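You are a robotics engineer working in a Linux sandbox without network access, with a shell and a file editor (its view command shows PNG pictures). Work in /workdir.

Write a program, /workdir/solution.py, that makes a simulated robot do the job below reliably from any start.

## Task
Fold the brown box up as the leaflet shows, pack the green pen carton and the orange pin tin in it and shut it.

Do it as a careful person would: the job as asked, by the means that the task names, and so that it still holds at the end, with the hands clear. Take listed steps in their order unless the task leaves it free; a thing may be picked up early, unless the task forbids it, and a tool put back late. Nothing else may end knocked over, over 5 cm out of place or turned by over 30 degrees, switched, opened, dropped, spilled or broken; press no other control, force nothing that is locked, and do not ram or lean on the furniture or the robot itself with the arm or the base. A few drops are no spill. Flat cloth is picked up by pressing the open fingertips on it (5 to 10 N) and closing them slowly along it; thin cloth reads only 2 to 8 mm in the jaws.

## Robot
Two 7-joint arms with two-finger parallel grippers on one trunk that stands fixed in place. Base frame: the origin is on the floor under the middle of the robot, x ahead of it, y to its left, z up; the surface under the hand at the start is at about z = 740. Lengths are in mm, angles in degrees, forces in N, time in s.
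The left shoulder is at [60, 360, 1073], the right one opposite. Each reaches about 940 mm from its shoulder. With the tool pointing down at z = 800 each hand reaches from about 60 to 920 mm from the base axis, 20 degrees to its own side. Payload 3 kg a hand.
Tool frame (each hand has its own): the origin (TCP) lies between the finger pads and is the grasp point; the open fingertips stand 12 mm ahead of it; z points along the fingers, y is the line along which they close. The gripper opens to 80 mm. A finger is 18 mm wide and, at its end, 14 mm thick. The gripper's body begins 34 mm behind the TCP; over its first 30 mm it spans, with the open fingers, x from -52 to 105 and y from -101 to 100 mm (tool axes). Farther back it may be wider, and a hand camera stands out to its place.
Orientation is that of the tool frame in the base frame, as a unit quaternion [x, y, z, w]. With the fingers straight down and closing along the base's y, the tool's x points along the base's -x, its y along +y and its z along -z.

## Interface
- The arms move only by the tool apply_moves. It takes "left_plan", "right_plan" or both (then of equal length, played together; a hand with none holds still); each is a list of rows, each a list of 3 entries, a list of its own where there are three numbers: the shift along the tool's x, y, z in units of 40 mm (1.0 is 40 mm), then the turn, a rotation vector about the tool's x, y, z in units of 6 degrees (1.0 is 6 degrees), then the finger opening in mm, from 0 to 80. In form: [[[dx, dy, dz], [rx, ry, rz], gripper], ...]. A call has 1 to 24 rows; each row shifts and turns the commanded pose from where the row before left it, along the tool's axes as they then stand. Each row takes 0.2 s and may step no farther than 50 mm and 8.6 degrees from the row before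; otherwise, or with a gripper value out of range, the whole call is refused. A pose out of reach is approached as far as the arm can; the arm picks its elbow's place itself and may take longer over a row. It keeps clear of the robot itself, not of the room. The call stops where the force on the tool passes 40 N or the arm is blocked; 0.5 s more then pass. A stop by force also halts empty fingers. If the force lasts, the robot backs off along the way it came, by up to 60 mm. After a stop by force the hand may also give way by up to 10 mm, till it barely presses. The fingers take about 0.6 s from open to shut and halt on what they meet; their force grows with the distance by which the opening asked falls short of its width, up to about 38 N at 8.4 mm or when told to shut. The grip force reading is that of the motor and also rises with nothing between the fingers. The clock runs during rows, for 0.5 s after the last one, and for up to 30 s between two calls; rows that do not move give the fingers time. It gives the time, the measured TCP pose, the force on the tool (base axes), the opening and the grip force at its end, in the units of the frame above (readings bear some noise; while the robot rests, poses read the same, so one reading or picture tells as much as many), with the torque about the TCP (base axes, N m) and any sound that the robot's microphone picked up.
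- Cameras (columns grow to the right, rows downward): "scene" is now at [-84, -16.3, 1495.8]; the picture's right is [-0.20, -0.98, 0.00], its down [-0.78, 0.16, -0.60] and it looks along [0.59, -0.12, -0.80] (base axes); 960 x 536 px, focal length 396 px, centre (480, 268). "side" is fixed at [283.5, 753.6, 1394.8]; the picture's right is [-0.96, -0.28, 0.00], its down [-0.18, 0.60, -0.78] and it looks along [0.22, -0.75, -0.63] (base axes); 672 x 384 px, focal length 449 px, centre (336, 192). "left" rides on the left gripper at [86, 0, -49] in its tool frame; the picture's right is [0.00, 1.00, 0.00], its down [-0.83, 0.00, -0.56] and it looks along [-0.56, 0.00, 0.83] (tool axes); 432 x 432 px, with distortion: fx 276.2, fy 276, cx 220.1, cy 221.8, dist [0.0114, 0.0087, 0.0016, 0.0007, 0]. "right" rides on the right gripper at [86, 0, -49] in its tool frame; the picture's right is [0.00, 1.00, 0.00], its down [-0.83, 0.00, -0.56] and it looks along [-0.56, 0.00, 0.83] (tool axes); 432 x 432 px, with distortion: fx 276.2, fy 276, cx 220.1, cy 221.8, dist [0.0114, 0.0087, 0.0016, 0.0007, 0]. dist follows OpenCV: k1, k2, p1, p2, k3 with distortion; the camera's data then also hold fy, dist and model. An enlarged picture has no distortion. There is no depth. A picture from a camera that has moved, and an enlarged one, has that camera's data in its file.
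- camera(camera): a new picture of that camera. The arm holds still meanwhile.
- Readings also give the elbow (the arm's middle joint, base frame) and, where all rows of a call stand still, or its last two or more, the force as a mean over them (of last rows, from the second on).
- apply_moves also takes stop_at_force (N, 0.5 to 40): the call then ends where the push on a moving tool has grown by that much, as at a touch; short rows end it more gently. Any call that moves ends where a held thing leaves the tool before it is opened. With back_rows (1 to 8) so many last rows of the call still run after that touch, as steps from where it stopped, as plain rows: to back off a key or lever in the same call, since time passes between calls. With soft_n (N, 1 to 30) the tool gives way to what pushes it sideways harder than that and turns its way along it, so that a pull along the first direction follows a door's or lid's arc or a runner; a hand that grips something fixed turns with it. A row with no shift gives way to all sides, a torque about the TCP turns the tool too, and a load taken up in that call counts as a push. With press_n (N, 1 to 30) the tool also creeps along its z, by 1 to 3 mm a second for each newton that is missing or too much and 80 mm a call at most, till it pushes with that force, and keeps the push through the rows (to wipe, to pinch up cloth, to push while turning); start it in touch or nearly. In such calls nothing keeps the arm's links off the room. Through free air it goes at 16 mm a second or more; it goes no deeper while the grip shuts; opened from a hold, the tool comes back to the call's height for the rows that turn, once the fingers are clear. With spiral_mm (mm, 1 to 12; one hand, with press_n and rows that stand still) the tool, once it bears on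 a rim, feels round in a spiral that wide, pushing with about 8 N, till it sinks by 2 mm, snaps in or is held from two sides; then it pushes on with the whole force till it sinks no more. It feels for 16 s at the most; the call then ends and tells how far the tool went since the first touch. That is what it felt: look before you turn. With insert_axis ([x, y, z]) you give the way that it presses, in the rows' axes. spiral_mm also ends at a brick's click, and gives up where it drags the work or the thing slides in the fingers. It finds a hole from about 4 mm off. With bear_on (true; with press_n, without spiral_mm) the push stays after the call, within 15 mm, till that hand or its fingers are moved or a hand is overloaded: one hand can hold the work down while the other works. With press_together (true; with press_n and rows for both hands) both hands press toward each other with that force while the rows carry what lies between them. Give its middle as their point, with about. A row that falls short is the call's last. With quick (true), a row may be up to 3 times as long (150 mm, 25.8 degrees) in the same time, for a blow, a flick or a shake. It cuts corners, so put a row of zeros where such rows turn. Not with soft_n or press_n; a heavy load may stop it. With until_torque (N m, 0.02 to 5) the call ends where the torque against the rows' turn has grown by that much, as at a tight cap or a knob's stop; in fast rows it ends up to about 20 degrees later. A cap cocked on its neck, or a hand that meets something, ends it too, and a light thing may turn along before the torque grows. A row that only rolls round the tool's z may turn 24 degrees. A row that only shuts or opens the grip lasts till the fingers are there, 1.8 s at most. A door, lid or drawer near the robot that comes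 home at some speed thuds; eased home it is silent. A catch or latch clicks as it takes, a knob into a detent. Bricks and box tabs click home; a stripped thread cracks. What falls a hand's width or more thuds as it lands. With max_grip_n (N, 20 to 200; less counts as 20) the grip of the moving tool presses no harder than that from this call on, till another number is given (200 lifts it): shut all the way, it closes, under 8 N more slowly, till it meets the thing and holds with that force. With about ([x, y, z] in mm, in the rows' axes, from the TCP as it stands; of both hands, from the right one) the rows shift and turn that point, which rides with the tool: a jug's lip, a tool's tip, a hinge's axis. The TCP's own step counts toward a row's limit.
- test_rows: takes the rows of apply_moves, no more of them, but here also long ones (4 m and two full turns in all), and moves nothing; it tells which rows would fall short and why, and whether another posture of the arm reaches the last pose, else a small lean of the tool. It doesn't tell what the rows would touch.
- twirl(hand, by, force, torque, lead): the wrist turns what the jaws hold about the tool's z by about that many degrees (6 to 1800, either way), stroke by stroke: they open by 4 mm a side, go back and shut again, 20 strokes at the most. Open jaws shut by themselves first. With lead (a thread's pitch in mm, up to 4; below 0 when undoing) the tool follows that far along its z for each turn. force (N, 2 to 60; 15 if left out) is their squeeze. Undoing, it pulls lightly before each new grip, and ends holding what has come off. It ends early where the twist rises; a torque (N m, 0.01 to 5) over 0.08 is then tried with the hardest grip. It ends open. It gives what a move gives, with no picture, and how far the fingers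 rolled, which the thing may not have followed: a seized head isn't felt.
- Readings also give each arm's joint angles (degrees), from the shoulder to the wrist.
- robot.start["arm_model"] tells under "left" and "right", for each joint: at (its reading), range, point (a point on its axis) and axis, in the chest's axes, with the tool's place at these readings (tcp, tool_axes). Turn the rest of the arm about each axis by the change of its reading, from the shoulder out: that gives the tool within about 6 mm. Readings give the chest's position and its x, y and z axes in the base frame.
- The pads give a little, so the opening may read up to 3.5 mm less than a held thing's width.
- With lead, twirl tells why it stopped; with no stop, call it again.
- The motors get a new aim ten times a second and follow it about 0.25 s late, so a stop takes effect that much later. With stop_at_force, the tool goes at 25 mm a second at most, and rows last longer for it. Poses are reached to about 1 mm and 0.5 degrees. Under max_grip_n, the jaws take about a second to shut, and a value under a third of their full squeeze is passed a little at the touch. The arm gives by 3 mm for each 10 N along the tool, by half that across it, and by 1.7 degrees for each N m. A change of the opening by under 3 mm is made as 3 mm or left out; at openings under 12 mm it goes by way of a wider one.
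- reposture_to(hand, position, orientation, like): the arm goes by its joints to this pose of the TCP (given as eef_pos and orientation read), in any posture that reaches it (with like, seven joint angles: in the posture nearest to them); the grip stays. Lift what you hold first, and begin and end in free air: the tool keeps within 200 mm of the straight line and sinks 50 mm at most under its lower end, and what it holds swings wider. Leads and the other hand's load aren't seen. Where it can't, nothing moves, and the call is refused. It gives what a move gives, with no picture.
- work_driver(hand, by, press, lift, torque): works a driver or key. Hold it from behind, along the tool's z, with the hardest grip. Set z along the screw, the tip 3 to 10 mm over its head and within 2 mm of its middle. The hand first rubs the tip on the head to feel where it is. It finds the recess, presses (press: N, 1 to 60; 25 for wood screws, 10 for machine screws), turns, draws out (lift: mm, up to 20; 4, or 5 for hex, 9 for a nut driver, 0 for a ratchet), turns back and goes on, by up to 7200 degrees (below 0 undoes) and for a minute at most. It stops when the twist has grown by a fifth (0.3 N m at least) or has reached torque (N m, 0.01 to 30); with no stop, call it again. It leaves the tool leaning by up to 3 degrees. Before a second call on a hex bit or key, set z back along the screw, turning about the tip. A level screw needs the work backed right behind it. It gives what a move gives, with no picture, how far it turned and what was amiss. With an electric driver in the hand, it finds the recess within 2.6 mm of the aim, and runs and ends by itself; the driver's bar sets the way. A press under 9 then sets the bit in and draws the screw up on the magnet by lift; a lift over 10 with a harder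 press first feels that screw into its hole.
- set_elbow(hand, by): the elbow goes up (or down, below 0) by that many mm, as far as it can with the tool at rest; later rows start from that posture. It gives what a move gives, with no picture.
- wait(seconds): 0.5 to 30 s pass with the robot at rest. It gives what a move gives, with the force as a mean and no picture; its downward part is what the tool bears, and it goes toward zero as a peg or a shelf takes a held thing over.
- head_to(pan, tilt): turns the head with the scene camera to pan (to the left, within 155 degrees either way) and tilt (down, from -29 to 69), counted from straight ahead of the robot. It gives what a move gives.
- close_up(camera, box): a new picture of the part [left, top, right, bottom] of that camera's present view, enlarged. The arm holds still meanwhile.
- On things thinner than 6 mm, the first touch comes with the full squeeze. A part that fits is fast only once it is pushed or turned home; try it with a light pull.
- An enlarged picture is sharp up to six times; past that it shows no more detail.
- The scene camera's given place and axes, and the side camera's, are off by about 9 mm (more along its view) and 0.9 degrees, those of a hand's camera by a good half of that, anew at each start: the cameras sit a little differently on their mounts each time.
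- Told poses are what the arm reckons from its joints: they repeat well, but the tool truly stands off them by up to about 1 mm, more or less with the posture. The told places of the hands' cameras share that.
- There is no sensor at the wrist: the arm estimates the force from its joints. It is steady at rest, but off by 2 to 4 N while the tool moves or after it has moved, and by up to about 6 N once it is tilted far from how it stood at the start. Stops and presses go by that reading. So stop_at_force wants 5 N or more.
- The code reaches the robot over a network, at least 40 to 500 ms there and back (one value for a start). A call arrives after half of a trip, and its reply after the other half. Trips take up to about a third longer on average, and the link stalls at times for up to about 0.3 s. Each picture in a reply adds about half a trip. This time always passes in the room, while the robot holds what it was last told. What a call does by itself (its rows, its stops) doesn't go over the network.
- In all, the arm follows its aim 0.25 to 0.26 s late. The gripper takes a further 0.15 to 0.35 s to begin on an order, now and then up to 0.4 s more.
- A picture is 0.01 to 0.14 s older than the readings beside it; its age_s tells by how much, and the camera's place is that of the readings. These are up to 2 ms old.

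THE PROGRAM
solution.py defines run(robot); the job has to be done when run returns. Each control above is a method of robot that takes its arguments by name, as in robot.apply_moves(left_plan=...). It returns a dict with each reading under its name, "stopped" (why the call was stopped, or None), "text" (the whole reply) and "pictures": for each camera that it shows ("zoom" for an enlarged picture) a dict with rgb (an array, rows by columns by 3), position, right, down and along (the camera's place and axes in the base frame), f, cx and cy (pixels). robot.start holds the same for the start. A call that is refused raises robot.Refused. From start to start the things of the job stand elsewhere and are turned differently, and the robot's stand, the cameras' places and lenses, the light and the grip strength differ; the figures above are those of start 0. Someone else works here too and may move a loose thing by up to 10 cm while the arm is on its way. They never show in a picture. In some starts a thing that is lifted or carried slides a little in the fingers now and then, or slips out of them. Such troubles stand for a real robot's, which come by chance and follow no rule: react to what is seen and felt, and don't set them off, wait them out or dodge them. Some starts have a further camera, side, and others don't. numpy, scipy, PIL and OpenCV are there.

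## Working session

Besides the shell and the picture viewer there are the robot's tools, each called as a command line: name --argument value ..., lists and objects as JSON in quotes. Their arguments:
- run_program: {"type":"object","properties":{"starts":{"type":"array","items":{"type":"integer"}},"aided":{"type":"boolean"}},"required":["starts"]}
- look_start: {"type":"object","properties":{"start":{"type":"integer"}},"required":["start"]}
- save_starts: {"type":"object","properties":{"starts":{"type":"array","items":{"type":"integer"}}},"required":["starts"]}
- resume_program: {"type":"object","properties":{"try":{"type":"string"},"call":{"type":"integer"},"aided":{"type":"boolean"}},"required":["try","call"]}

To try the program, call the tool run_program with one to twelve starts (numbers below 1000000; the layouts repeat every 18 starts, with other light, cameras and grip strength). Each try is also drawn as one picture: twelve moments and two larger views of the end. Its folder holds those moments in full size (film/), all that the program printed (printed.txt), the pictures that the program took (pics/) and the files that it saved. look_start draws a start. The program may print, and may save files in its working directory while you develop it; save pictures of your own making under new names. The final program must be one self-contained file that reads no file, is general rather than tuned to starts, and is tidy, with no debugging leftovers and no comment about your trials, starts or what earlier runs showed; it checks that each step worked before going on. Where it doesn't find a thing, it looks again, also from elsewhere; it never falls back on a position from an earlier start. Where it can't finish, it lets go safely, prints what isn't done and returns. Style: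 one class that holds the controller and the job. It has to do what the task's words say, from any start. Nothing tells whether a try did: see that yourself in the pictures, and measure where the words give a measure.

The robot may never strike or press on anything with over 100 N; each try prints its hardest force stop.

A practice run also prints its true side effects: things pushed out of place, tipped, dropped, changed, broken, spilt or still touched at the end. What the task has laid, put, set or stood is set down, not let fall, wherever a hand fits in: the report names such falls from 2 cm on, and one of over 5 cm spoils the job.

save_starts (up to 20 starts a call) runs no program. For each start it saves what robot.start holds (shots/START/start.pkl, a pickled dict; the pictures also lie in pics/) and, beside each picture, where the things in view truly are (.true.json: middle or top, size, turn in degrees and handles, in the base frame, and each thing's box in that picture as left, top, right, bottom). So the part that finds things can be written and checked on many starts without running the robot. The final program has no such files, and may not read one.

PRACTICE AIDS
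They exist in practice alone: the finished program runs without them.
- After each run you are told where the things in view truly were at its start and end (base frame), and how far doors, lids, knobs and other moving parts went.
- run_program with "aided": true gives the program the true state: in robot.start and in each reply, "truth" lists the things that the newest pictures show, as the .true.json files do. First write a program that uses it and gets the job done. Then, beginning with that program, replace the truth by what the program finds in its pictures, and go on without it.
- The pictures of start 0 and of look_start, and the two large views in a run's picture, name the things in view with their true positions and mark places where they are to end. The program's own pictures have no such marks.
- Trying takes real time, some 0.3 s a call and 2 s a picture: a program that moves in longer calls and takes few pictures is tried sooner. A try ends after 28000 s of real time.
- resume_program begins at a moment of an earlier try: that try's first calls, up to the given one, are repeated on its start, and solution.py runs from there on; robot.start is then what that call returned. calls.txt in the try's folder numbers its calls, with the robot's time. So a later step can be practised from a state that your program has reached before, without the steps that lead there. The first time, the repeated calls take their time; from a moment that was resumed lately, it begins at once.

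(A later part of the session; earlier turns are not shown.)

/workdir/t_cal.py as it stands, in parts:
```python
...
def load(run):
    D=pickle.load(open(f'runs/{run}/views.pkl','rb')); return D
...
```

```bash
cd /workdir && cut -c1-190 runs/057_start2/log.txt | tail -n +12 | head -40; echo; cut -c1-190 runs/057_start12/log.txt | grep -v "^ *[0-9]* *[0-9.]* *[.~] " | tail -n +12 | head -150
```

```text
  25   44.9 ==== 2 folding one side up
  25   44.9 route [465. 214. -18.] LSR-7 [430.  30. -12.] RSR24 F33 BE25 LF43 [530. -60.   6.] LLW31 [400. -40.   0.] RLW30 L31
  25   44.9 > put_aside green pen carton
  27   52.2   posture right [-58.  36. 106. 148. -45.  53.  82.]
  29   53.5   spot right ton [332.1 -44.7 121.6] True true [331.0, -44.0, 749.0] -58.0
  29   53.5   > pick green pen carton
  32   62.0     interrupted: the green pen carton isn't in the fingers
  32   62.0   interrupted: the green pen carton isn't in the fingers
  32   62.0 > withdraw
  36   71.7 > put_aside green pen carton
  38   77.0   posture right [-59.  36. 107. 148. -45.  53.  82.]
  40   78.5   spot right ton [ 279.3 -109.   120.2] False true [273.0, -108.0, 749.0] -58.0
  42   80.3   spot right ton [ 274.8 -109.3  122.2] True true [273.0, -108.0, 749.0] -58.0
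  42   80.3   > pick green pen carton
  45   88.8   > put green pen carton [684. -96.  75.] 7.5
  53  101.9   spot right ton [685.2 -93.5  75.4] True true [684.0, -92.0, 749.0] -105.0
  53  101.9 > put_aside orange pin tin
  55  104.1   spot right tin [503.2 -65.7  42.8] True true [500.0, -65.0, 749.0] -158.0
  55  104.1   > pick orange pin tin
  58  110.9   > put orange pin tin [ 768. -132.   45.] 7.5
  66  123.3   spot right tin [ 769.6 -132.7  147.8] True true [767.0, -132.0, 749.0] -158.0
  67  126.7 > hold left [52. 95.  3.] 80
  69  130.8   posture left [-80.  36.  90. 135. -45.  55.  22.]
  72  136.0   . l cmd [52.  95.  -3.4] off [ 0.  -0.3  6.4] a0.2 F [-5. -1. 18.] o 80.0
  74  137.3 match right True est [464.9 214.1 -18.2]  | err [ 1.7 -0.8  0. ] 
  74  137.3 > lift right left side 20
  74  137.3   > push_edge right [-146.7   20.     0. ] [-1.  0.  0.] 5.3
  75  139.7     ! right hand out of reach, approached as far as the arm can: row 6 (row 6: the arm would meet the other arm; short by 9.0 mm and 0.0 degrees)
  75  139.7     . r cmd [-166.2   20.     8. ] off [ 29.4 -24.   94.6] a0.7 F [-0. -2. -2.] o 0.0 j [ 30.  47.  44.  96. -41.  54.  18.]
  76  141.8     . r cmd [-166.2   20.    -2. ] off [ 29.8 -24.1 101.4] a0.6 F [-0. -2. -2.] o 0.0 j [ 30.  48.  43.  96. -41.  53.  18.]
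  76  141.8     interrupted: the fingers can't get down
  76  141.8   interrupted: the fingers can't get down
  76  141.8 > withdraw
  77  143.7   . r cmd [-166.2   20.    -2. ] off [ 29.6 -24.3 101.5] a0.6 F [-0. -2. -2.] o 16.0 j [ 30.  48.  43.  96. -41.  53.  18.]
  79  147.2   . l cmd [51.9 95.1 -3.4] off [ 0.2 -0.2  6.4] a0.2 F [-4. -1. 18.] o 80.0
  84  159.3   . r cmd [ 174.5 -736.5  307.7] off [ 3.9  1.5 -0.1] a0.7 F [-1. -1. -1.] o 16.0 j [-32. -28.   4. 148.   2.  59. -75.]
  84  159.3 ==== 2 folding one side up
  84  159.3 route [465. 214. -18.] LSR-7 [430.  30. -12.] RSR24 F33 BE25 LF43 [530. -60.   6.] LLW31 [400. -40.   0.] RLW30 L31
  84  159.3 > hold left [52. 95.  3.] 80
  86  163.7   posture left [-80.  35.  90. 135. -45.  55.  22.]

  25   41.0 route [441. 186. -11.] LSR5 [430.   0.   0.] RSR24 F22 BE22 LF50 [ 500. -100.   12.] LLW33 [390.  10.   0.] RLW30 L37
  25   41.0 > put_aside green pen carton
  27   47.4   posture right [-72.  36. 104. 146. -45.  54.  66.]
  29   48.8   spot right ton [ 419.6 -125.9   24.4] True true [420.0, -125.0, 749.0] -156.0
  29   48.8   > pick green pen carton
  32   54.3   > put green pen carton [ 684. -120.   75.] 7.5
  40   66.8   spot right ton [ 683.9 -120.4   75.1] True true [684.0, -120.0, 749.0] -105.0
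  40   66.8 > put_aside orange pin tin
  42   68.4   spot right tin [623.5 -49.2  34.9] True true [622.0, -49.0, 749.0] 139.0
  42   68.4   > pick orange pin tin
  45   73.7   > put orange pin tin [ 756. -144.  -30.] 7.5
  47   75.3     STOP stopped in row 1 (right hand): the held thing left the tool; the commanded pose  [[-1.0, 0.0, -1.0], [0.0, -1.0, -1.0]]
  47   75.3     interrupted: stopped in row 1 (right hand): the held thing left the tool; the comma
  47   75.3   interrupted: stopped in row 1 (right hand): the held thing left the tool; the comma
  47   75.3 > withdraw
  51   83.8 > put_aside orange pin tin
  53   89.3   posture right [-22.  41.  60. 101. -40.  62.  52.]
  55   90.8   spot right tin [621.9 -47.6  37.1] True true [621.0, -47.0, 749.0] 139.0
  55   90.8   > pick orange pin tin
  58   96.2   > put orange pin tin [ 756. -144.  -30.] 7.5
  66  107.7   spot right tin [ 758.1 -143.3   -4.4] True true [757.0, -143.0, 749.0] 107.0
  67  110.7 > hold left [52. 95.  3.] 80
  69  114.5   posture left [-85.  35.  97. 140. -45.  54.  33.]
  74  120.7 match right True est [440.6 185.6 -10.9]  | err [ 0.2 -0.3 -0.1] 
  74  120.7 > lift right left side 20
  74  120.7   > push_edge right [-146.7   20.     0. ] [-1.  0.  0.] 5.3
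  78  128.4     = (array([-153.2,   20. ,   -0.1]), np.float64(4.581535856304811))
  83  138.8 match right True est [444.  184.7 -10.5] LS=14 | err [ 0.2 -0.1 -0.2] 
  83  138.8 > fold right left side 152 -55 0
  90  158.4 match right True est [444.2 184.6 -10.4] LS=85 LFE=-2 | err [ 0.4 -0.  -0.1] LBE=-8 LFE=-8
  90  158.4 => True est [444.2 184.6 -10.4] LS=85 LFE=-2 | err [ 0.4 -0.  -0.1] LBE=-8 LFE=-8
  90  158.4 ==== 3 folding the other side up
  90  158.4 route [430.   0.   0.] RSR24 F22 BE22 LF50 [ 500. -100.   12.] LLW33 [390.  10.   0.] RLW30 L37
  90  158.4 > drag [430.   0.   0.]
  94  164.9   match right True est [443.5 184.7 -10.4] LS=85 LFE=-5 LBE=-1 | err [ 0.3  0.1 -0.1] LBE=-8
  94  164.9   > pinch right [-91.5   0.   30. ] 3.0
 102  182.5   match right True est [429.6  -0.5  -0. ] LS=85 LFE=-8 LBE=-1 | err [ 0.1 -0.2 -0.2] LBE=-8
 102  182.5 route [430.  -1.  -0.] RSR25 F21 BE22 LF50 [ 500. -100.   12.] LLW33 [390.  10.   0.] RLW30 L37
 103  184.8 > hold left [-52.  95.   3.] 80
 105  189.0   posture left [-69.  36. 107. 148. -45.  54.  73.]
 110  195.2 match right True est [429.7  -0.3  -0. ] LS=85 LFE=-8 LBE=-1 | err [ 0.1 -0.1 -0.2] LBE=-8
 110  195.2 > lift right right side 20
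 110  195.2   > push_edge right [146.7  20.    0. ] [1. 0. 0.] 5.3
 114  203.0     = (array([153.2,  20. ,   0. ]), np.float64(4.295080490750337))
 119  213.5 match right True est [428.3  -1.6  -0.6] LS=85 LFE=-8 LBE=-1 RS=16 | err [ 0.6 -0.2 -0.2] LBE=-8 RS=20
 119  213.5 > fold right right side 152 -55 0
 126  232.9 match right True est [427.7  -1.9  -0.7] LS=85 LFE=-8 LBE=-1 RS=84 RFE=-1 | err [-0.  -0.1 -0.1] LBE=-8 RBE=-8 RFE=-8
 126  232.9 => True est [427.7  -1.9  -0.7] LS=85 LFE=-8 LBE=-1 RS=84 RFE=-1 | err [-0.  -0.1 -0.1] LBE=-8 RBE=-8 RFE=-8
 126  232.9 ==== 4 folding the front ears in
 126  232.9 route [428.  -2.  -1.] F18 BE22 LF52 [ 500. -100.   12.] LLW33 [390.  10.   0.] RLW30 L37
 127  235.1 > hold left [  0. 148.   3.] 80
 133  242.6 match right True est [427.9  -1.5  -0.7] LS=85 LFE=-8 LBE=-1 RS=84 RFE=-8 RBE=-1 | err [ 0.1  0.1 -0.1] RBE=-8 LBE=-8
 133  242.6 > fold_ear right left front
 146  266.2   match right True est [428.6  -1.8  -0.6] LS=86 LFE=93 LBE=-2 RS=84 RFE=-8 RBE=-1 | err [ 0.2 -0.  -0.1] RBE=-8 LBE=-8
 146  266.2 > fold_ear right right front
 159  290.4   match right True est [427.6  -2.2  -0.9] LS=86 LFE=93 LBE=-2 RS=85 RFE=90 RBE=-1 | err [ 0.4 -0.3 -0.2] RBE=-8 LBE=-8
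 159  290.4 => True est [427.6  -2.2  -0.9] LS=86 LFE=93 LBE=-2 RS=85 RFE=90 RBE=-1 | err [ 0.4 -0.3 -0.2] RBE=-8 LBE=-8
 159  290.4 ==== 5 rolling the front wall over them
 159  290.4 route [428.  -2.  -1.] F17 BE22 LF53 [ 500. -100.   12.] LLW33 [390.  10.   0.] RLW30 L37
 160  292.6 > hold left [  0. 148.   3.] 80
 166  299.8 match right True est [427.5  -1.9  -0.9] LS=86 LFE=93 LBE=-2 RS=85 RFE=90 RBE=-2 | err [ 0.3 -0.1 -0.1] RBE=-8 LBE=-8
 166  299.8 > lift_front_wall
 166  299.8   > push_edge right [  -0.  -196.3   -0. ] [-0. -1. -0.] 3.4
 170  309.1     = (array([   0. , -205.7,    0.2]), np.float64(3.5697054528494903))
 173  317.4 > curl_front_wall
 183  342.8 match right True est [428.2  -0.9  -0.8] FW=23 WT=22 IW=43 LS=85 LFE=93 LBE=-3 RS=85 RFE=90 RBE=-2 | err [ 0.4  0.4 -0.2] RBE=-8 LBE=-8 IW=55 WT=9
 183  342.8 > roll_front_wall
 189  360.0   STOP stopped in row 5 (right hand): the held thing left the tool; the commanded pose  [[1.0, -2.0, 0.0], [1.0, -2.0, 0.0]]
 190  361.4 > seat_front_wall
 205  403.9   ! heard: click, click
 213  421.4 match right True est [428.3  -0.4  -1. ] FW=91 WT=53 IW=107 LS=90 LFE=93 LBE=-3 RS=90 RFE=90 RBE=-2 | err [ 0.5  0.2 -0.1] RBE=-8 LBE=-8 WT=85 IW=94
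 213  421.4 => True est [428.3  -0.4  -1. ] FW=90 WT=90 IW=90 LS=90 LFE=90 LBE=-3 RS=90 RFE=90 RBE=-2 | err [ 0.5  0.2 -0.1] RBE=-8 LBE=-8 WT=85 IW=94
 213  421.4 ==== 6 folding the back ears in
 213  421.4 route [428.  -0.  -1.] BE22 LF54 [ 500. -100.   12.] LLW33 [390.  10.   0.] RLW30 L37
 215  427.6 > hold right [  0.  -79.   58.3] 80
 220  433.9 match left True est [428.5   0.9  -0.8] FW=91 WT=90 IW=90 LS=90 LFE=90 LBE=-7 RS=90 RFE=90 RBE=-7 | err [0.9 1.5 0.2] WT=85 IW=94
 220  433.9 > fold_ear left left back
 233  458.5   match left True est [429.8   0.8  -1. ] FW=92 WT=90 IW=90 LS=93 LFE=90 LBE=90 RS=90 RFE=90 RBE=-7 | err [1.2 1.4 0. ] WT=86 IW=94 LBE=93
 233  458.5 > fold_ear left right back
 246  483.2   match left True est [429.1   1.   -0.7] FW=93 WT=90 IW=90 LS=93 LFE=90 LBE=90 RS=92 RFE=90 RBE=93 | err [1.  1.4 0. ] WT=86 IW=94 LBE=93
 246  483.2 => True est [429.1   1.   -0.7] FW=93 WT=90 IW=90 LS=93 LFE=90 LBE=90 RS=92 RFE=90 RBE=93 | err [1.  1.4 0. ] WT=86 IW=94 LBE=93
 246  483.2 ==== 7 folding the lid's flap
 246  483.2 route [429.   1.  -1.] LF54 [ 500. -100.   12.] LLW33 [390.  10.   0.] RLW30 L37
 247  485.0 > hold right [  0.  156.    5.1] 70
 253  492.7 match left True est [429.2   1.7  -0.7] FW=92 WT=90 IW=90 LF=6 LS=94 LFE=90 LBE=90 RS=92 RFE=90 RBE=93 | err [1.  2.2 0. ] LBE=93 LF=0 IW=94 WT=86
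 253  492.7 > lift left lid flap 0
 253  492.7   > push_edge left [  0.  335.5   0. ] [0. 1. 0.] 5.3
 257  501.4     = (array([  0. , 342.1,   0.3]), np.float64(4.422549102195205))
 262  512.6 match left True est [430.2   1.2  -0.7] FW=92 WT=90 IW=90 LF=20 LS=94 LFE=90 LBE=90 RS=92 RFE=90 RBE=93 | err [1.1 1.8 0.1] LBE=93 IW=94 WT=85
 262  512.6 > fold left lid flap 112 0 50
 269  529.8 match left True est [430.3   1.   -0.7] FW=91 WT=90 IW=90 LF=63 LS=94 LFE=90 LBE=90 RS=92 RFE=90 RBE=93 | err [1.1 1.7 0.1] LBE=93 IW=94 WT=85
 269  529.8 => True est [430.3   1.   -0.7] FW=91 WT=90 IW=90 LF=63 LS=94 LFE=90 LBE=90 RS=92 RFE=90 RBE=93 | err [1.1 1.7 0.1] LBE=93 IW=94 WT=85
 269  529.8 ==== 8 folding the lid's left wing
 269  529.8 route [ 500. -100.   12.] LLW33 [390.  10.   0.] RLW30 L37
 269  529.8 > drag [ 500. -100.   12.]
 273  537.9   match right True est [429.5   0.1  -0.7] FW=91 WT=90 IW=90 LF=63 LS=93 LFE=90 LBE=90 RS=92 RFE=90 RBE=93 | err [ 0.3  0.8 -0.1] WT=85 IW=94 LBE=93
 273  537.9   > pinch right [  0. -78.  28.] 9.0
 280  554.8   match right True est [501.2 -98.7  11.6] FW=91 WT=90 IW=90 LF=63 LS=93 LFE=90 LBE=90 RS=92 RFE=90 RBE=93 | err [ 0.2  0.6 -0.2] WT=84 IW=96 LBE=93
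 280  554.8 route [501. -99.  12.] LLW33 [390.  10.   0.] RLW30 L37
 280  554.8 > hold right [  0.  156.    5.1] 70
 285  565.6 posture left [-82.  38. 105. 147. -46.  54. -20.]
 287  566.6 match left True est [501.8 -97.7  11.8] FW=90 WT=90 IW=90 LF=63 LS=92 LFE=90 LBE=90 RS=92 RFE=90 RBE=93 | err [0.8 1.5 0. ] LBE=93 IW=96 WT=84
 287  566.6 > lift left left lid wing 0
 287  566.6   > push_edge left [-134.3  232.     0. ] [-1.  0.  0.] 5.3
 291  574.3     = (array([-140.9,  232. ,    0.1]), np.float64(4.396341716124056))
 296  585.0 match left True est [500.6 -99.3  10.3] FW=90 WT=90 IW=90 LF=63 LS=92 LLW=16 LFE=90 LBE=90 RS=92 RFE=90 RBE=93 | err [ 0.5  1.5 -0.1] IW=96 WT=84
 296  585.0 > fold left left lid wing 165 8 0
 304  605.4 match left True est [499.3 -98.5  10. ] FW=90 WT=90 IW=90 LF=64 LS=92 LLW=98 LFE=90 LBE=90 RS=92 RFE=90 RBE=93 | err [ 0.1  2.2 -0. ] IW=96 WT=83
 304  605.4 => True est [499.3 -98.5  10. ] FW=90 WT=90 IW=90 LF=64 LS=92 LLW=98 LFE=90 LBE=90 RS=92 RFE=90 RBE=93 | err [ 0.1  2.2 -0. ] IW=96 WT=83
 304  605.4 ==== 9 folding the lid's right wing
 304  605.4 route [390.  10.   0.] RLW30 L37
 304  605.4 > drag [390.  10.   0.]
 308  613.7   match right True est [ 499.2 -100.3   10. ] FW=91 WT=90 IW=90 LF=64 LS=92 LLW=99 LFE=90 LBE=90 RS=92 RFE=90 RBE=93 | err [ 0.3  0.6 -0. ] WT=83 IW=96
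 308  613.7   > pinch right [  0. -78.  28.] 9.0
 315  631.3   match right True est [389.2  11.    0.3] FW=91 WT=90 IW=90 LF=63 LS=93 LLW=99 LFE=90 LBE=90 RS=92 RFE=90 RBE=93 | err [ 0.9  0.6 -0.1] WT=81 IW=98
 315  631.3 route [389.  11.   0.] RLW33 L36
 315  631.3 > hold right [  0.  156.    5.1] 70
 320  640.9 posture left [-120.   43.  124.  163.  -44.   54.  -48.]
 322  641.9 match left True est [388.7  12.7   0.4] FW=91 WT=90 IW=90 LF=63 LS=93 LLW=98 LFE=90 LBE=90 RS=92 RFE=90 RBE=93 | err [ 0.3  2.1 -0.1] IW=98 WT=81
 322  641.9 > lift left right lid wing 0
 322  641.9   > push_edge left [134.3 232.    0. ] [1. 0. 0.] 5.3
 327  650.8     = (array([138.5, 232. ,   0.1]), np.float64(5.0200762510780805))
 332  660.7 match left True est [389.2  12.9   1.1] FW=91 WT=90 IW=90 LF=62 LS=92 LLW=97 LFE=90 LBE=90 RS=92 RLW=14 RFE=90 RBE=93 | err [ 0.8  1.2 -0. ] RLW=19 IW=98 WT=81
 332  660.7 > fold left right lid wing 165 8 0
 340  681.4 match left True est [388.5  12.5   0.9] FW=91 WT=90 IW=90 LF=62 LS=92 LLW=98 LFE=90 LBE=90 RS=92 RLW=95 RFE=90 RBE=93 | err [-0.1  0.9 -0.1] IW=98 WT=81
 340  681.4 => True est [388.5  12.5   0.9] FW=91 WT=90 IW=90 LF=62 LS=92 LLW=98 LFE=90 LBE=90 RS=92 RLW=95 RFE=90 RBE=93 | err [-0.1  0.9 -0.1] IW=98 WT=81
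 340  681.4 ==== 10 folding the back wall up
 340  681.4 route [388.  12.   1.] L31
 344  688.3 match right True est [389.7  11.9   0.9] FW=91 WT=90 IW=90 LF=62 LS=92 LLW=98 LFE=90 LBE=90 RS=92 RLW=96 RFE=90 RBE=93 | err [ 1.1  0.7 -0.1] WT=81 IW=98
 344  688.3 > pinch right [  0. -78.  28.] 9.0
 348  698.0 posture left [-121.   43.  125.  163.  -44.   54.  -46.]
 350  699.1 match left True est [389.6  13.8   0.6] FW=91 WT=90 IW=90 LF=62 LS=93 LLW=98 LFE=90 LBE=90 RS=92 RLW=95 RFE=90 RBE=93 | err [0.4 1.  0. ] IW=100 WT=81
 372  753.4 match right True est [389.8  13.    0.4] FW=91 WT=90 IW=90 BW=26 LF=62 LS=93 LLW=100 LFE=90 LBE=90 RS=92 RLW=96 RFE=90 RBE=93 | err [ 0.6  0.8 -0.3] WT=78 IW=101
 372  753.4 => True est [389.8  13.    0.4] FW=91 WT=90 IW=90 BW=26 LF=62 LS=93 LLW=100 LFE=90 LBE=90 RS=92 RLW=96 RFE=90 RBE=93 | err [ 0.6  0.8 -0.3] WT=78 IW=101
 372  753.4 ==== 11 packing the green pen carton
 374  754.8 match right True est [389.9  13.    0.3] FW=91 WT=90 IW=90 BW=26 LF=62 LS=93 LLW=101 LFE=90 LBE=90 RS=92 RLW=96 RFE=90 RBE=93 | err [ 0.7  0.8 -0.4] WT=78 IW=101
 376  758.1 spot right ton [ 683.8 -120.2   75.2] True true [684.0, -120.0, 749.0] -105.0
 376  758.1 > pick green pen carton
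 379  765.0 > put green pen carton [np.float64(390.022296026246), np.float64(-4.043715215594407), np.float64(0.30872470450234113)] 13
 382  770.7   STOP stopped in row 5 (right hand): the force on the tool changed by as much as was a [[-0.0, 1.0, 0.0], [0.0, -2.0, 0.0]]
 387  776.4 spot right ton [391.9  -4.2   0.6] True true [389.0, -4.0, 752.0] -179.0
 387  776.4 => True est [389.9  13.    0.3] FW=91 WT=90 IW=90 BW=26 LF=62 LS=93 LLW=101 LFE=90 LBE=90 RS=92 RLW=96 RFE=90 RBE=93 | err [ 0.7  0.8 -0.4] WT=78 IW=101 L=4
 387  776.4 ==== 12 packing the orange pin tin
 390  781.0 match right True est [389.8  13.    0.4] FW=91 WT=90 IW=90 BW=26 LF=62 LS=93 LLW=100 LFE=90 LBE=90 RS=91 RLW=96 RFE=90 RBE=93 | err [ 0.6  0.8 -0.2] WT=78 IW=101 LLW=96
 392  784.3 spot right tin [ 758.1 -143.1   34.4] True true [757.0, -143.0, 749.0] 107.0
 392  784.3 > pick orange pin tin
 395  790.5 > put orange pin tin [np.float64(389.5202735979682), np.float64(48.97447943548679), np.float64(90.44810955363452)] 13
 403  804.3 spot right tin [392.6  49.3  41.7] True true [390.0, 50.0, 752.0] 152.0
 403  804.3 => True est [389.8  13.    0.4] FW=91 WT=90 IW=90 BW=26 LF=62 LS=93 LLW=100 LFE=90 LBE=90 RS=91 RLW=96 RFE=90 RBE=93 | err [ 0.6  0.8 -0.2] WT=78 IW=101 L=4
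 403  804.3 ==== 13 shutting the lid
```

```bash
cd /workdir && for s in 10 17; do echo "#### $s"; awk '/==== 5/{p=1} p' runs/057_start$s/log.txt | cut -c1-175 | head -62; done
```

```text
#### 10
 182  383.9 ==== 5 rolling the front wall over them
 182  383.9 route [495.  79.   1.] F39 BE38 LF29 [540. -10.   0.] LLW29 [440. -10.   0.] RLW32 L39
 183  386.5 > hold left [  0. 148.   3.] 80
 186  391.7   . l cmd [ -0.  148.    0.7] off [0.1 0.1 2.9] a0.3 F [-4.  4. 13.] o 79.7
 187  393.1   . l cmd [ -0.  148.   -2.9] off [0.1 0.1 6.4] a0.4 F [-6.  6. 25.] o 79.7
 189  394.5 match right True est [495.3  79.8   1. ] LS=86 LFE=90 LBE=-1 RS=85 RFE=90 RBE=2 | err [0.8 1.3 0. ] RBE=-7 LBE=-11
 189  394.5 > lift_front_wall
 189  394.5   > push_edge right [  -0.  -196.3   -0. ] [-0. -1. -0.] 3.4
 191  401.6     . r cmd [  -0.  -215.8   -2. ] off [ 0.9 -0.4  2.4] a0.4 F [-2. -3.  9.] o 0.0
 193  404.9     . r cmd [   0.  -205.7    0.3] off [ 1.1 -4.9  0.2] a0.6 F [ -1. -13.   6.] o 0.0
 193  404.9     = (array([   0. , -205.7,    0.3]), np.float64(4.90036604245563))
 194  408.5   ~ FW=28 IW=14 WT=17 
 196  413.7   ~ FW=9 IW=0 WT=4 
 196  413.7 > curl_front_wall
 199  422.0   ~ FW=-0 IW=52 WT=57 [496.  80.   1.   0.]
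 199  422.0   . r cmd [   0.  -145.2   17.1] off [ 1.2 -2.9  0.5] a0.4 F [-1. -8.  6.] o 0.0
 201  430.8   ~ FW=75 IW=34 WT=44 
 203  436.0   ~ FW=39 IW=27 WT=31 
 206  441.4 match right True est [496.6  81.    1.1] FW=40 WT=21 IW=40 LS=86 LFE=90 LBE=-1 RS=85 RFE=90 RBE=2 | err [1.1 1.6 0. ] RBE=-7 LBE=-11 IW=27 WT=31
 206  441.4 > roll_front_wall
 209  453.3   ~ FW=88 IW=41 WT=52 
 210  455.3   ~ FW=91 IW=52 LFE=96 RFE=96 WT=54 
 211  457.8   ~ IW=70 
 212  459.6   ~ IW=88 LFE=93 RFE=93 WT=52 
 212  459.6   . r cmd [ -0.  -66.5  26. ] off [ 0.2 -1.2  4.5] a0.2 F [-0. -8. 10.] o 33.5
 212  459.6 > seat_front_wall
 213  461.8   STOP stopped in row 5 (right hand): the held thing left the tool; the commanded pose  [[0.0, 2.0, 0.0], [-1.0, -2.0, 3.0]]
 214  463.4   ~ IW=95 LFE=90 RFE=90 [496.  78.   1.   0.]
 214  463.4   . l cmd [ -1.1 146.5  -2.9] off [1.2 0.3 6.6] a0.3 F [-4.  5. 24.] o 79.6
 215  465.1   STOP stopped in row 4 (right hand): the held thing left the tool; the commanded pose  [[-1.0, 2.0, 1.0], [-0.0, 0.0, 2.0]]
 216  466.7   ~ IW=105 RS=87 [496.  80.   1.   0.]
 216  466.7   . l cmd [ -1.1 146.5  -2.9] off [1.3 0.2 6.6] a0.4 F [-4.  5. 21.] o 79.7
 217  468.7   STOP stopped in row 5 (right hand): the held thing left the tool; the commanded pose  [[-1.0, 2.0, 2.0], [-1.0, -0.0, 1.0]]
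 218  470.0   STOP stopped in row 1 (right hand): the held thing left the tool; the commanded pose  [[-1.0, 2.0, 2.0], [1.0, -0.0, 1.0]]
 218  470.0   interrupted: stopped in row 1 (right hand): the held thing left the tool; the comma
 218  470.0 > withdraw
 219  472.2   ~ FW=88 WT=47 [497.  71.   1.   0.]
 220  474.0   ~ FW=53 IW=66 WT=32 
 221  475.8   ~ RS=84 
 226  488.1 ==== 5 rolling the front wall over them
 226  488.1 route [497.  81.   1.] F41 BE39 LF27 [540. -10.   0.] LLW29 [440. -10.   0.] RLW32 L39
 226  488.1 > hold left [  0. 148.   3.] 80
 228  493.6   posture left [-81.  36.  98. 142. -45.  54.  50.]
 230  497.6   . l cmd [  0.  148.    0.7] off [ 0.1 -0.6  2.9] a0.2 F [-4.  2.  9.] o 79.6
 231  499.0   . l cmd [  0.  148.   -2.9] off [ 0.2 -0.6  6.4] a0.2 F [-6.  4. 20.] o 79.6
 233  505.1 posture right [-37.  37.  79. 123. -45.  58. -25.]
 235  506.3 match right True est [496.9  82.1   1.1] FW=39 WT=30 IW=65 LS=86 LFE=90 LBE=-1 RS=84 RFE=90 RBE=2 | err [ 0.5 12.5  0.1] RBE=-7 LBE=-11 FW=52
 235  506.3 > roll_front_wall
 236  511.2   ~  [497.  69.   1.   0.]
 237  516.8   ~ BW=7 FW=131 IW=51 LBE=6 LFE=146 RBE=6 RFE=146 RS=27 WT=26 [498.  76.   1.   9.]
 237  516.8   . r cmd [  0.  -69.   46.8] off [ 2.9 -6.1  1.5] a0.5 F [  2. -16.   4.] o 41.8
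 238  518.4   ~ FW=140 LBE=8 LFE=142 RBE=8 RFE=142 RS=7 WT=23 
 238  518.4   . r cmd [  0.  -64.3  40.5] off [ 2.6 -6.5  2.7] a0.7 F [ -3. -21.   8.] o 41.3
 239  520.8   ~ BW=-0 FW=129 IW=65 LBE=1 LFE=90 LS=16 RBE=1 RFE=89 WT=34 [498.  73.   1.   0.]
 240  522.6   ~ IW=62 LFE=87 RFE=87 RS=16 WT=40 
 240  522.6   . r cmd [  0.  -66.5  26. ] off [ 2.   6.8 10.2] a1.4 F [-1.  6. 18.] o 36.7
 240  522.6 > seat_front_wall
 241  524.4   ~ FW=125 LFE=83 RFE=83 WT=45 [498.  71.   1.   0.]
 241  524.4   . r cmd [  0.  -70.5  25. ] off [ 1.7  9.6 12.1] a1.9 F [-0. 10. 21.] o 30.9
 242  526.0   ~ FW=120 LFE=77 RFE=77 WT=54 
 242  526.0   . r cmd [  0. -74.  25.] off [ 1.7 10.9 13.4] a1.7 F [-4. 13. 23.] o 24.5
 243  527.2   STOP stopped in row 3 (right hand): the force on the tool passed its limit at 40 N (t [[-3.0, 1.0, 0.0], [-2.0, -3.0, 6.0]]
#### 17
 184  343.5 ==== 5 rolling the front wall over them
 184  343.5 route [508.  78.   2.] F41 BE50 LF23 [560.  20.   0.] LLW32 [500.  40.   0.] RLW32 L92
 185  345.6 > hold left [  0. 148.   3.] 80
 188  350.1   . l cmd [  0.  148.    0.7] off [ 0.6 -1.1  2.6] a0.3 F [-1.  1.  9.] o 79.7
 189  351.5   . l cmd [  0.  148.   -3.2] off [ 0.6 -1.1  6.4] a0.3 F [-3.  2. 20.] o 79.7
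 191  352.7 match right True est [508.3  78.3   1.6] LS=86 LFE=90 LBE=1 RS=85 RFE=87 RBE=-9 | err [ 0.4 -1.  -0.2] LBE=-9
 191  352.7 > lift_front_wall
 191  352.7   > push_edge right [  -0.  -196.3   -0. ] [-0. -1. -0.] 3.4
 193  359.0     . r cmd [   0.  -215.8   -2. ] off [0.5 1.4 1.9] a0.5 F [-0. -2.  8.] o 0.0
 195  361.5     . r cmd [   0.  -205.7   -0.2] off [-0.2 -2.9  0.2] a0.4 F [ -3. -11.   6.] o 0.0
 195  361.5     = (array([   0. , -205.7,   -0.2]), np.float64(2.8997855830361914))
 196  364.9   ~ FW=30 IW=14 WT=15 
 198  369.7   ~ FW=10 IW=0 WT=0 
 198  369.7 > curl_front_wall
 201  376.6   ~ FW=3 IW=88 WT=20 [510.  81.   2.   0.]
 201  376.6   . r cmd [  -0.  -145.2   17.1] off [ 0.6 -1.6  0.3] a0.5 F [ 1. -8.  4.] o 0.0
 203  385.0   ~ FW=76 IW=66 WT=12 
 205  389.8   ~ FW=39 IW=50 WT=8 
 208  394.8 match right True est [510.   79.9   1.9] FW=35 WT=34 IW=66 LS=86 LFE=90 LBE=1 RS=85 RFE=87 RBE=-9 | err [ 0.2 -0.7 -0.2] LBE=-9 IW=50 WT=8 FW=39
 208  394.8 > roll_front_wall
 210  404.6   ~ FW=111 LFE=156 LS=62 RFE=156 WT=20 [512.  86.   3.   0.]
 210  404.6   . r cmd [ -0.  -69.7  44.2] off [ 2.9 -5.5  2.4] a0.5 F [ -0. -19.   9.] o 42.2
 211  405.9   ~ FW=120 LBE=-5 LFE=161 LS=51 RBE=-5 RFE=162 
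 211  405.9   . r cmd [  0.  -64.3  40.5] off [ 2.7 -3.3  3.3] a0.8 F [  1. -14.  11.] o 42.7
 212  407.5   ~ FW=127 LS=41 RFE=159 WT=23 
 212  407.5   . r cmd [  0.  -63.8  32.6] off [ 2.6  2.1 11. ] a1.9 F [-1. -5. 25.] o 40.3
 213  409.1   ~ FW=131 IW=45 LBE=-2 LFE=151 LS=32 RBE=-2 RFE=151 WT=36 
 213  409.1   . r cmd [  0.  -66.5  26. ] off [ 2.7  9.6 17.3] a3.1 F [-1.  8. 38.] o 37.0
 213  409.1 > seat_front_wall
 214  410.0   STOP stopped in row 2 (left hand): the force on the tool passed its limit at 40 N (th [[0.0, -1.0, 0.0], [2.0, -0.0, 8.0]]
 215  411.4   ~ IW=42 LFE=145 LS=29 RFE=145 WT=18 [514.  85.   3.   0.]
 215  411.4   . l cmd [ -0.7 146.6  -3.2] off [2.6 0.4 6. ] a0.6 F [ 2.  1. 16.] o 79.7
 216  414.5   STOP stopped in row 13 (right hand): the force on the tool passed its limit at 40 N ( [[1.0, -0.0, 0.0], [3.0, -1.0, 5.0]]
 217  415.9   ~ IW=46 
 217  415.9   . l cmd [ -0.7 146.6  -3.2] off [ 1.5 -2.   6.2] a0.5 F [-0. -2. 20.] o 79.7
 218  418.6   STOP stopped in row 11 (right hand): the force on the tool passed its limit at 42 N ( [[-0.0, -1.0, 4.0], [4.0, 0.0, 5.0]]
 219  420.0   ~ FW=126 LS=33 
 219  420.0   . l cmd [ -0.7 146.6  -3.2] off [ 1.8 -2.6  6.1] a0.4 F [ 2. -3. 20.] o 79.7
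 220  422.5   STOP stopped in row 10 (right hand): the force on the tool passed its limit at 42 N ( [[-1.0, -0.0, 3.0], [2.0, 0.0, 5.0]]
 221  423.9   ~ FW=117 LFE=136 LS=40 RFE=136 [516.  83.   3.   0.]
 221  423.9   . l cmd [ -0.7 146.6  -3.2] off [ 1.7 -2.   6.2] a0.4 F [-2. -0. 20.] o 79.7
 222  427.6   STOP stopped in row 16 (right hand): the force on the tool passed its limit at 42 N ( [[-1.0, -1.0, 1.0], [-1.0, -2.0, 7.0]]
 223  429.0   ~  [517.  85.   3.   0.]
 223  429.0   . l cmd [ -0.7 146.6  -3.2] off [ 2.8 -1.9  6.2] a0.6 F [ 4. -1. 18.] o 79.7
 224  431.3   STOP stopped in row 9 (right hand): the force on the tool passed its limit at 43 N (t [[-2.0, -1.0, 3.0], [2.0, -2.0, 4.0]]
 225  432.7   ~ FW=121 IW=49 LFE=146 RFE=146 
 225  432.7   . l cmd [ -0.7 146.6  -3.2] off [ 1.9 -2.2  6.3] a0.4 F [-1. -2. 20.] o 79.4
 226  436.5   STOP stopped in row 16 (right hand): the force on the tool passed its limit at 41 N ( [[-0.0, 0.0, 1.0], [2.0, 2.0, 5.0]]
 227  437.9   . l cmd [ -0.7 146.6  -3.2] off [ 2.2 -1.5  6.1] a0.5 F [ 1.  0. 19.] o 79.7
 228  441.0   STOP stopped in row 13 (right hand): the force on the tool passed its limit at 41 N ( [[-1.0, -2.0, 5.0], [3.0, -2.0, 4.0]]
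 229  442.3   ~ LFE=142 LS=43 RFE=142 [519.  78.   3.   0.]
 229  442.3   . l cmd [ -0.7 146.6  -3.2] off [ 2.8 -1.1  6.2] a0.3 F [ 2. -0. 19.] o 79.7
 230  444.8   STOP stopped in row 10 (right hand): the force on the tool passed its limit at 42 N ( [[1.0, -2.0, 2.0], [2.0, -2.0, 7.0]]
 231  446.2   ~ FW=118 IW=56 LFE=145 RFE=145 RS=44 WT=22 
 231  446.2   . l cmd [ -0.7 146.6  -3.2] off [ 2.8 -1.8  6.2] a0.6 F [ 6. -4. 18.] o 79.2
 232  449.9   STOP stopped in row 16 (right hand): the force on the tool passed its limit at 41 N ( [[0.0, -2.0, 2.0], [0.0, -0.0, 7.0]]
 233  451.3   ~ IW=59 LFE=151 LS=46 RFE=151 WT=19 [520.  76.   4.   0.]
 233  451.3   . l cmd [ -0.7 146.6  -3.2] off [ 2.1 -1.4  6.1] a0.5 F [-0. -1. 20.] o 79.4
 234  454.9   STOP stopped in row 15 (right hand): the force on the tool passed its limit at 41 N ( [[0.0, -1.0, 2.0], [1.0, -1.0, 6.0]]
 235  456.2   ~ FW=122 IW=51 LS=42 [522.  77.   4.   0.]
 235  456.2   . l cmd [ -0.7 146.6  -3.2] off [ 1.9 -1.   6. ] a0.4 F [-0. -2. 21.] o 79.7
 236  458.6   STOP stopped in row 10 (right hand): the force on the tool passed its limit at 40 N ( [[-0.0, -2.0, 2.0], [2.0, -0.0, 8.0]]
```

```bash
cd /workdir && for s in 6; do echo "#### $s"; awk '/==== 5/{p=1} p' runs/057_start$s/log.txt | grep -v "\. l cmd" | cut -c1-175 | head -120; done
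```

```text
#### 6
 160  341.0 ==== 5 rolling the front wall over them
 160  341.0 route [467.  78.  -7.] F32 BE27 LF35 [590.  10.  18.] LLW33 RLW33 L37
 161  343.8 > hold left [  0. 148.   3.] 80
 167  352.2 match right True est [466.5  78.5  -6.8] LS=86 LFE=90 LBE=-2 RS=86 RFE=90 RBE=-1 | err [-0.6  0.5  0.2] LBE=-10 RBE=-10
 167  352.2 > lift_front_wall
 167  352.2   > push_edge right [  -0.  -196.3   -0. ] [-0. -1. -0.] 3.4
 171  363.0     . r cmd [  -0.  -205.7    0.4] off [ 0.1 -3.7  0.4] a0.4 F [ -2. -11.   3.] o 0.0
 171  363.0     = (array([   0. , -205.7,    0.4]), np.float64(3.7341500126487404))
 172  366.7   ~ FW=30 IW=13 WT=14 
 174  372.0   ~ FW=11 IW=0 WT=0 
 174  372.0 > curl_front_wall
 177  379.8   ~ FW=-0 IW=97 WT=16 
 179  388.7   ~ FW=66 IW=79 WT=12 
 181  394.0   ~ FW=30 IW=55 WT=7 
 184  399.6 match right True est [468.5  79.9  -6.5] FW=28 WT=22 IW=42 LS=86 LFE=90 LBE=-2 RS=87 RFE=90 RBE=-1 | err [0.1 0.8 0.4] LBE=-10 RBE=-10 IW=55 WT=7
 184  399.6 > roll_front_wall
 187  411.5   ~ FW=85 IW=88 WT=13 
 188  413.6   ~ FW=90 IW=99 
 189  416.0   ~ IW=113 
 190  417.9   ~ IW=124 WT=18 
 190  417.9 > seat_front_wall
 191  419.8   STOP stopped in row 4 (right hand): the held thing left the tool; the commanded pose  [[-1.0, -0.0, 2.0], [1.0, -0.0, 3.0]]
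 192  421.0   STOP stopped in row 1 (right hand): the held thing left the tool; the commanded pose  [[-1.0, -0.0, 1.0], [2.0, -0.0, 1.0]]
 192  421.0   interrupted: stopped in row 1 (right hand): the held thing left the tool; the comma
 192  421.0 > withdraw
 193  423.4   ~ IW=119 [468.  74.  -7.   0.]
 194  425.2   ~ FW=51 IW=74 WT=9 [467.  71.  -7.   0.]
 200  439.0 ==== 5 rolling the front wall over them
 200  439.0 route [468.  80.  -7.] F34 BE28 LF33 [590.  10.  18.] LLW33 RLW33 L37
 200  439.0 > hold left [  0. 148.   3.] 80
 202  443.4   posture left [-83.  35. 100. 143. -45.  54.  43.]
 207  454.2 posture right [-43.  36.  86. 130. -45.  56. -13.]
 209  455.5 match right True est [468.4  79.8  -6.8] FW=41 WT=28 IW=59 LS=86 LFE=90 LBE=-2 RS=87 RFE=90 RBE=-1 | err [1.1 8.  0.1] LBE=-10 RBE=-10 IW=73 WT=9 FW=51
 209  455.5 > roll_front_wall
 211  465.8   STOP stopped in row 22 (left hand): the force on the tool passed its limit at 40 N (t [[1.0, 1.0, 0.0], [1.0, 0.0, 1.0]]
 211  465.8   interrupted: stopped in row 22 (left hand): the force on the tool passed its limit 
 211  465.8 > withdraw
 212  468.0   ~ FW=66 LBE=-6 LS=68 RBE=-6 [473. 113.  -7.   0.]
 213  469.9   ~ FW=55 
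 215  473.7   ~ RS=68 
 219  483.2 ==== 5 rolling the front wall over them
 219  483.2 route [468.  80.  -7.] F34 BE29 LF33 [590.  10.  18.] LLW33 RLW33 L37
 219  483.2 > hold left [  0. 148.   3.] 80
 221  487.4   posture left [-83.  35. 100. 143. -45.  53.  43.]
 226  499.3 posture right [-43.  36.  86. 130. -45.  56. -12.]
 228  500.6 match right False est [473.1 105.6  -6.3] FW=61 WT=23 IW=47 LS=86 LFE=90 LBE=-2 RS=87 RFE=90 RBE=-1 | err [ 0.1 -7.3  0.6] LBE=-6 RBE=-6 IW=72 LS=68 RS=68 WT=9 FW=
 232  509.8 match scene True est [473.3 113.6  -6.7] FW=53 WT=27 IW=54 LS=86 LFE=90 LBE=-4 RS=85 RFE=90 RBE=-2 | err [0.5 0.7 0.3] 
 234  516.2 posture right [-34.  36.  80. 125. -44.  57. -12.]
 236  517.5 match right False est [471.8 113.1  -6.8] FW=54 WT=23 IW=46 LS=86 LFE=90 LBE=-4 RS=85 RFE=90 RBE=-2 | err [-1.2  0.2  0.1] IW=72 WT=9 RS=68 LS=68 RBE=-6
 237  522.5 . r cmd [   3.5 -657.7  307.7] off [-3.5 -0.7  1.1] a0.4 F [2. 2. 1.] o 61.0 j [-133.   68.  120.  144.  -53.   88.  -28.]
 239  524.1 match scene True est [473.2 111.6  -6.7] FW=52 WT=32 IW=66 LS=85 LFE=90 LBE=-6 RS=83 RFE=90 RBE=-2 | err [ 0.4 -1.4  0.3] 
 241  530.4 posture right [-35.  36.  81. 126. -44.  57. -11.]
 243  531.7 match right False est [471.8 113.1  -6.9] FW=54 WT=23 IW=47 LS=85 LFE=90 LBE=-6 RS=82 RFE=90 RBE=-2 | err [-1.2  0.2  0.1] IW=72 WT=9 RS=68 LS=68 RBE=-6
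 246  538.6 match scene True est [473.1 115.3  -6.6] FW=52 WT=27 IW=54 LS=85 LFE=90 LBE=-7 RS=77 RFE=90 RBE=-3 | err [0.3 2.3 0.3] 
 248  545.1 posture right [-34.  36.  80. 125. -44.  57. -11.]
 250  546.5 match right True est [470.9 113.7  -7. ] FW=54 WT=24 IW=47 LS=74 LFE=90 LBE=-7 RS=67 RFE=90 RBE=-4 | err [-2.1  0.8 -0. ] IW=72 WT=9 LS=68
 250  546.5 > withdraw
 253  555.7 ==== 5 rolling the front wall over them
 253  555.7 route [471. 114.  -7.] F63 BE21 [590.  10.  18.] LF39 LLW33 RLW33 L37
 253  555.7 > hold left [  0. 148.   3.] 80
 255  559.7   posture left [-88.  37. 101. 144. -46.  55.  39.]
 260  571.8 posture right [-35.  38.  82. 126. -46.  58. -10.]
 262  573.1 match right True est [472.2 113.3  -6.8] FW=54 WT=24 IW=47 LS=70 LFE=90 LBE=-7 RS=69 RFE=90 RBE=-5 | err [-0.8  0.3  0.1] IW=72 WT=9
 262  573.1 > roll_front_wall
 265  585.0   ~ FW=92 LFE=115 LS=72 RFE=114 
 265  585.0   . r cmd [  0.  -68.5  51.9] off [0.2 3.  6.6] a0.9 F [-0.  3. 16.] o 45.5
 266  587.1   ~ FW=97 IW=70 LFE=125 LS=76 RFE=125 RS=76 WT=13 
 266  587.1   . r cmd [  0.  -64.3  40.5] off [-0.   3.9 14.5] a2.2 F [-3.  1. 32.] o 46.1
 267  588.5   STOP stopped in row 3 (right hand): the force on the tool passed its limit at 48 N (t [[-3.0, -0.0, 7.0], [2.0, -2.0, 4.0]]
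 268  590.2   ~ IW=75 LFE=118 RFE=116 
 268  590.2   interrupted: the inner wall has caught on the ears
 268  590.2 > withdraw
 269  592.9   ~ FW=87 IW=79 LFE=96 RFE=92 
 270  594.8   ~ FW=55 IW=73 LFE=90 WT=9 
 276  608.9   . r cmd [   6.2 -657.2  307.7] off [-0.2  2.2  2.8] a0.2 F [ 1.  1. -1.] o 57.1 j [-132.   67.  120.  144.  -53.   88.  -28.]
 276  608.9 ==== 5 rolling the front wall over them
 276  608.9 route [472. 113.  -7.] F64 BE22 [590.  10.  18.] LF39 LLW33 RLW33 L37
 276  608.9 > hold left [  0. 148.   3.] 80
 278  613.6   posture left [-88.  36. 101. 144. -45.  54.  39.]
 283  625.0 posture right [-34.  36.  80. 125. -44.  57. -11.]
 285  626.9 match right True est [473.  114.   -6.6] FW=54 WT=24 IW=47 LS=79 LFE=91 LBE=-7 RS=78 RFE=90 RBE=-5 | err [-0.6  0.2  0.2] IW=73 WT=9
 285  626.9 > roll_front_wall
 288  638.8   ~ FW=85 IW=84 LFE=94 
 288  638.8   . r cmd [ -0.  -68.5  51.9] off [-0.1  2.1  3.7] a0.6 F [ 1.  0. 11.] o 44.8
 289  640.8   ~ FW=92 LFE=105 LS=80 RFE=105 RS=80 
 289  640.8   . r cmd [  0.  -64.3  40.5] off [ 0.1  4.4 10. ] a1.6 F [ 1.  3. 21.] o 46.1
 290  642.5   STOP stopped in row 5 (right hand): the force on the tool passed its limit at 42 N (t [[-3.0, 3.0, 9.0], [3.0, -0.0, 1.0]]
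 291  644.1   ~ FW=88 IW=92 LFE=90 RFE=91 WT=12 [475. 117.  -6.   0.]
 291  644.1   interrupted: the inner wall has caught on the ears
 291  644.1 > withdraw
 292  646.5   ~ FW=85 
 293  648.3   ~ FW=55 IW=73 WT=9 
 299  662.2 > withdraw
 299  662.2 mount {'scene': array([-1.8,  1.3, 15.1, -0.1, -0.7,  0.2]), 'left': array([-0.7,  0.6, -5.2, -0.2,  0.1, -0.3]), 'right': array([-0.5, -2.8,  8.4, -0.5,  0.5,  0.
```

```bash
cd /workdir && sed -n 58,64p runs/057_start0/calls.txt | cut -c1-150; python - <<'E'
import pickle
d=pickle.load(open('shots/0/start.pkl','rb'))
m=d['arm_model']['left']
print(m.keys() if isinstance(m,dict) else type(m))
import json
print(json.dumps(m)[:1500])
E
ls dev; grep -l "arm_model" *.py dev/*.py
```

```text
58 102.6 s apply_moves
59 104.1 s apply_moves
60 105.5 s apply_moves
61 105.7 s camera
62 108.0 s apply_moves
63 108.9 s apply_moves
64 111.0 s apply_moves
dict_keys(['at', 'range', 'point', 'axis', 'slides', 'tcp', 'tool_axes'])
{"at": [16.24, 1.22, 7.12, 131.62, -0.12, 47.15, 23.68], "range": [[-164.0, 164.0], [-99.0, 99.0], [-164.0, 164.0], [6.0, 174.0], [-164.0, 164.0], [-33.0, 179.0], [-209.0, 119.0]], "point": [[60.0, 360.0, 0.0], [60.0, 360.0, 0.0], [66.4, 358.1, 315.9], [142.2, 325.4, 314.2], [452.0, 191.1, 113.6], [452.0, 191.1, 113.6], [532.7, 156.0, 6.7]], "axis": [[0.0, 0.0, -1.0], [0.2796, 0.9601, 0.0], [-0.0204, 0.0059, -0.9998], [0.3964, 0.9181, -0.0026], [-0.6726, 0.2923, 0.6798], [0.3977, 0.9175, -0.0011], [0.0, 0.0012, 1.0]], "slides": [false, false, false, false, false, false, false], "tcp": [532.7, 155.8, -93.3], "tool_axes": [[-1.0, -0.0043, 0.0], [-0.0043, 1.0, -0.0012], [0.0, -0.0012, -1.0]]}
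conf.py
d1.py
d2.py
e1.py
e2.py
e3.py
e4.py
e5.py
e6.py
e7.py
e8.py
j1.py
j1_old.py
j2.py
j3.py
kin.py
lib0.py
lib1.py
log.py
r1.py
r2.py
r3.py
r4.py
r5.py
r6.py
r7.py
r8.py
x1.py
t_list.py
dev/e7.py
```

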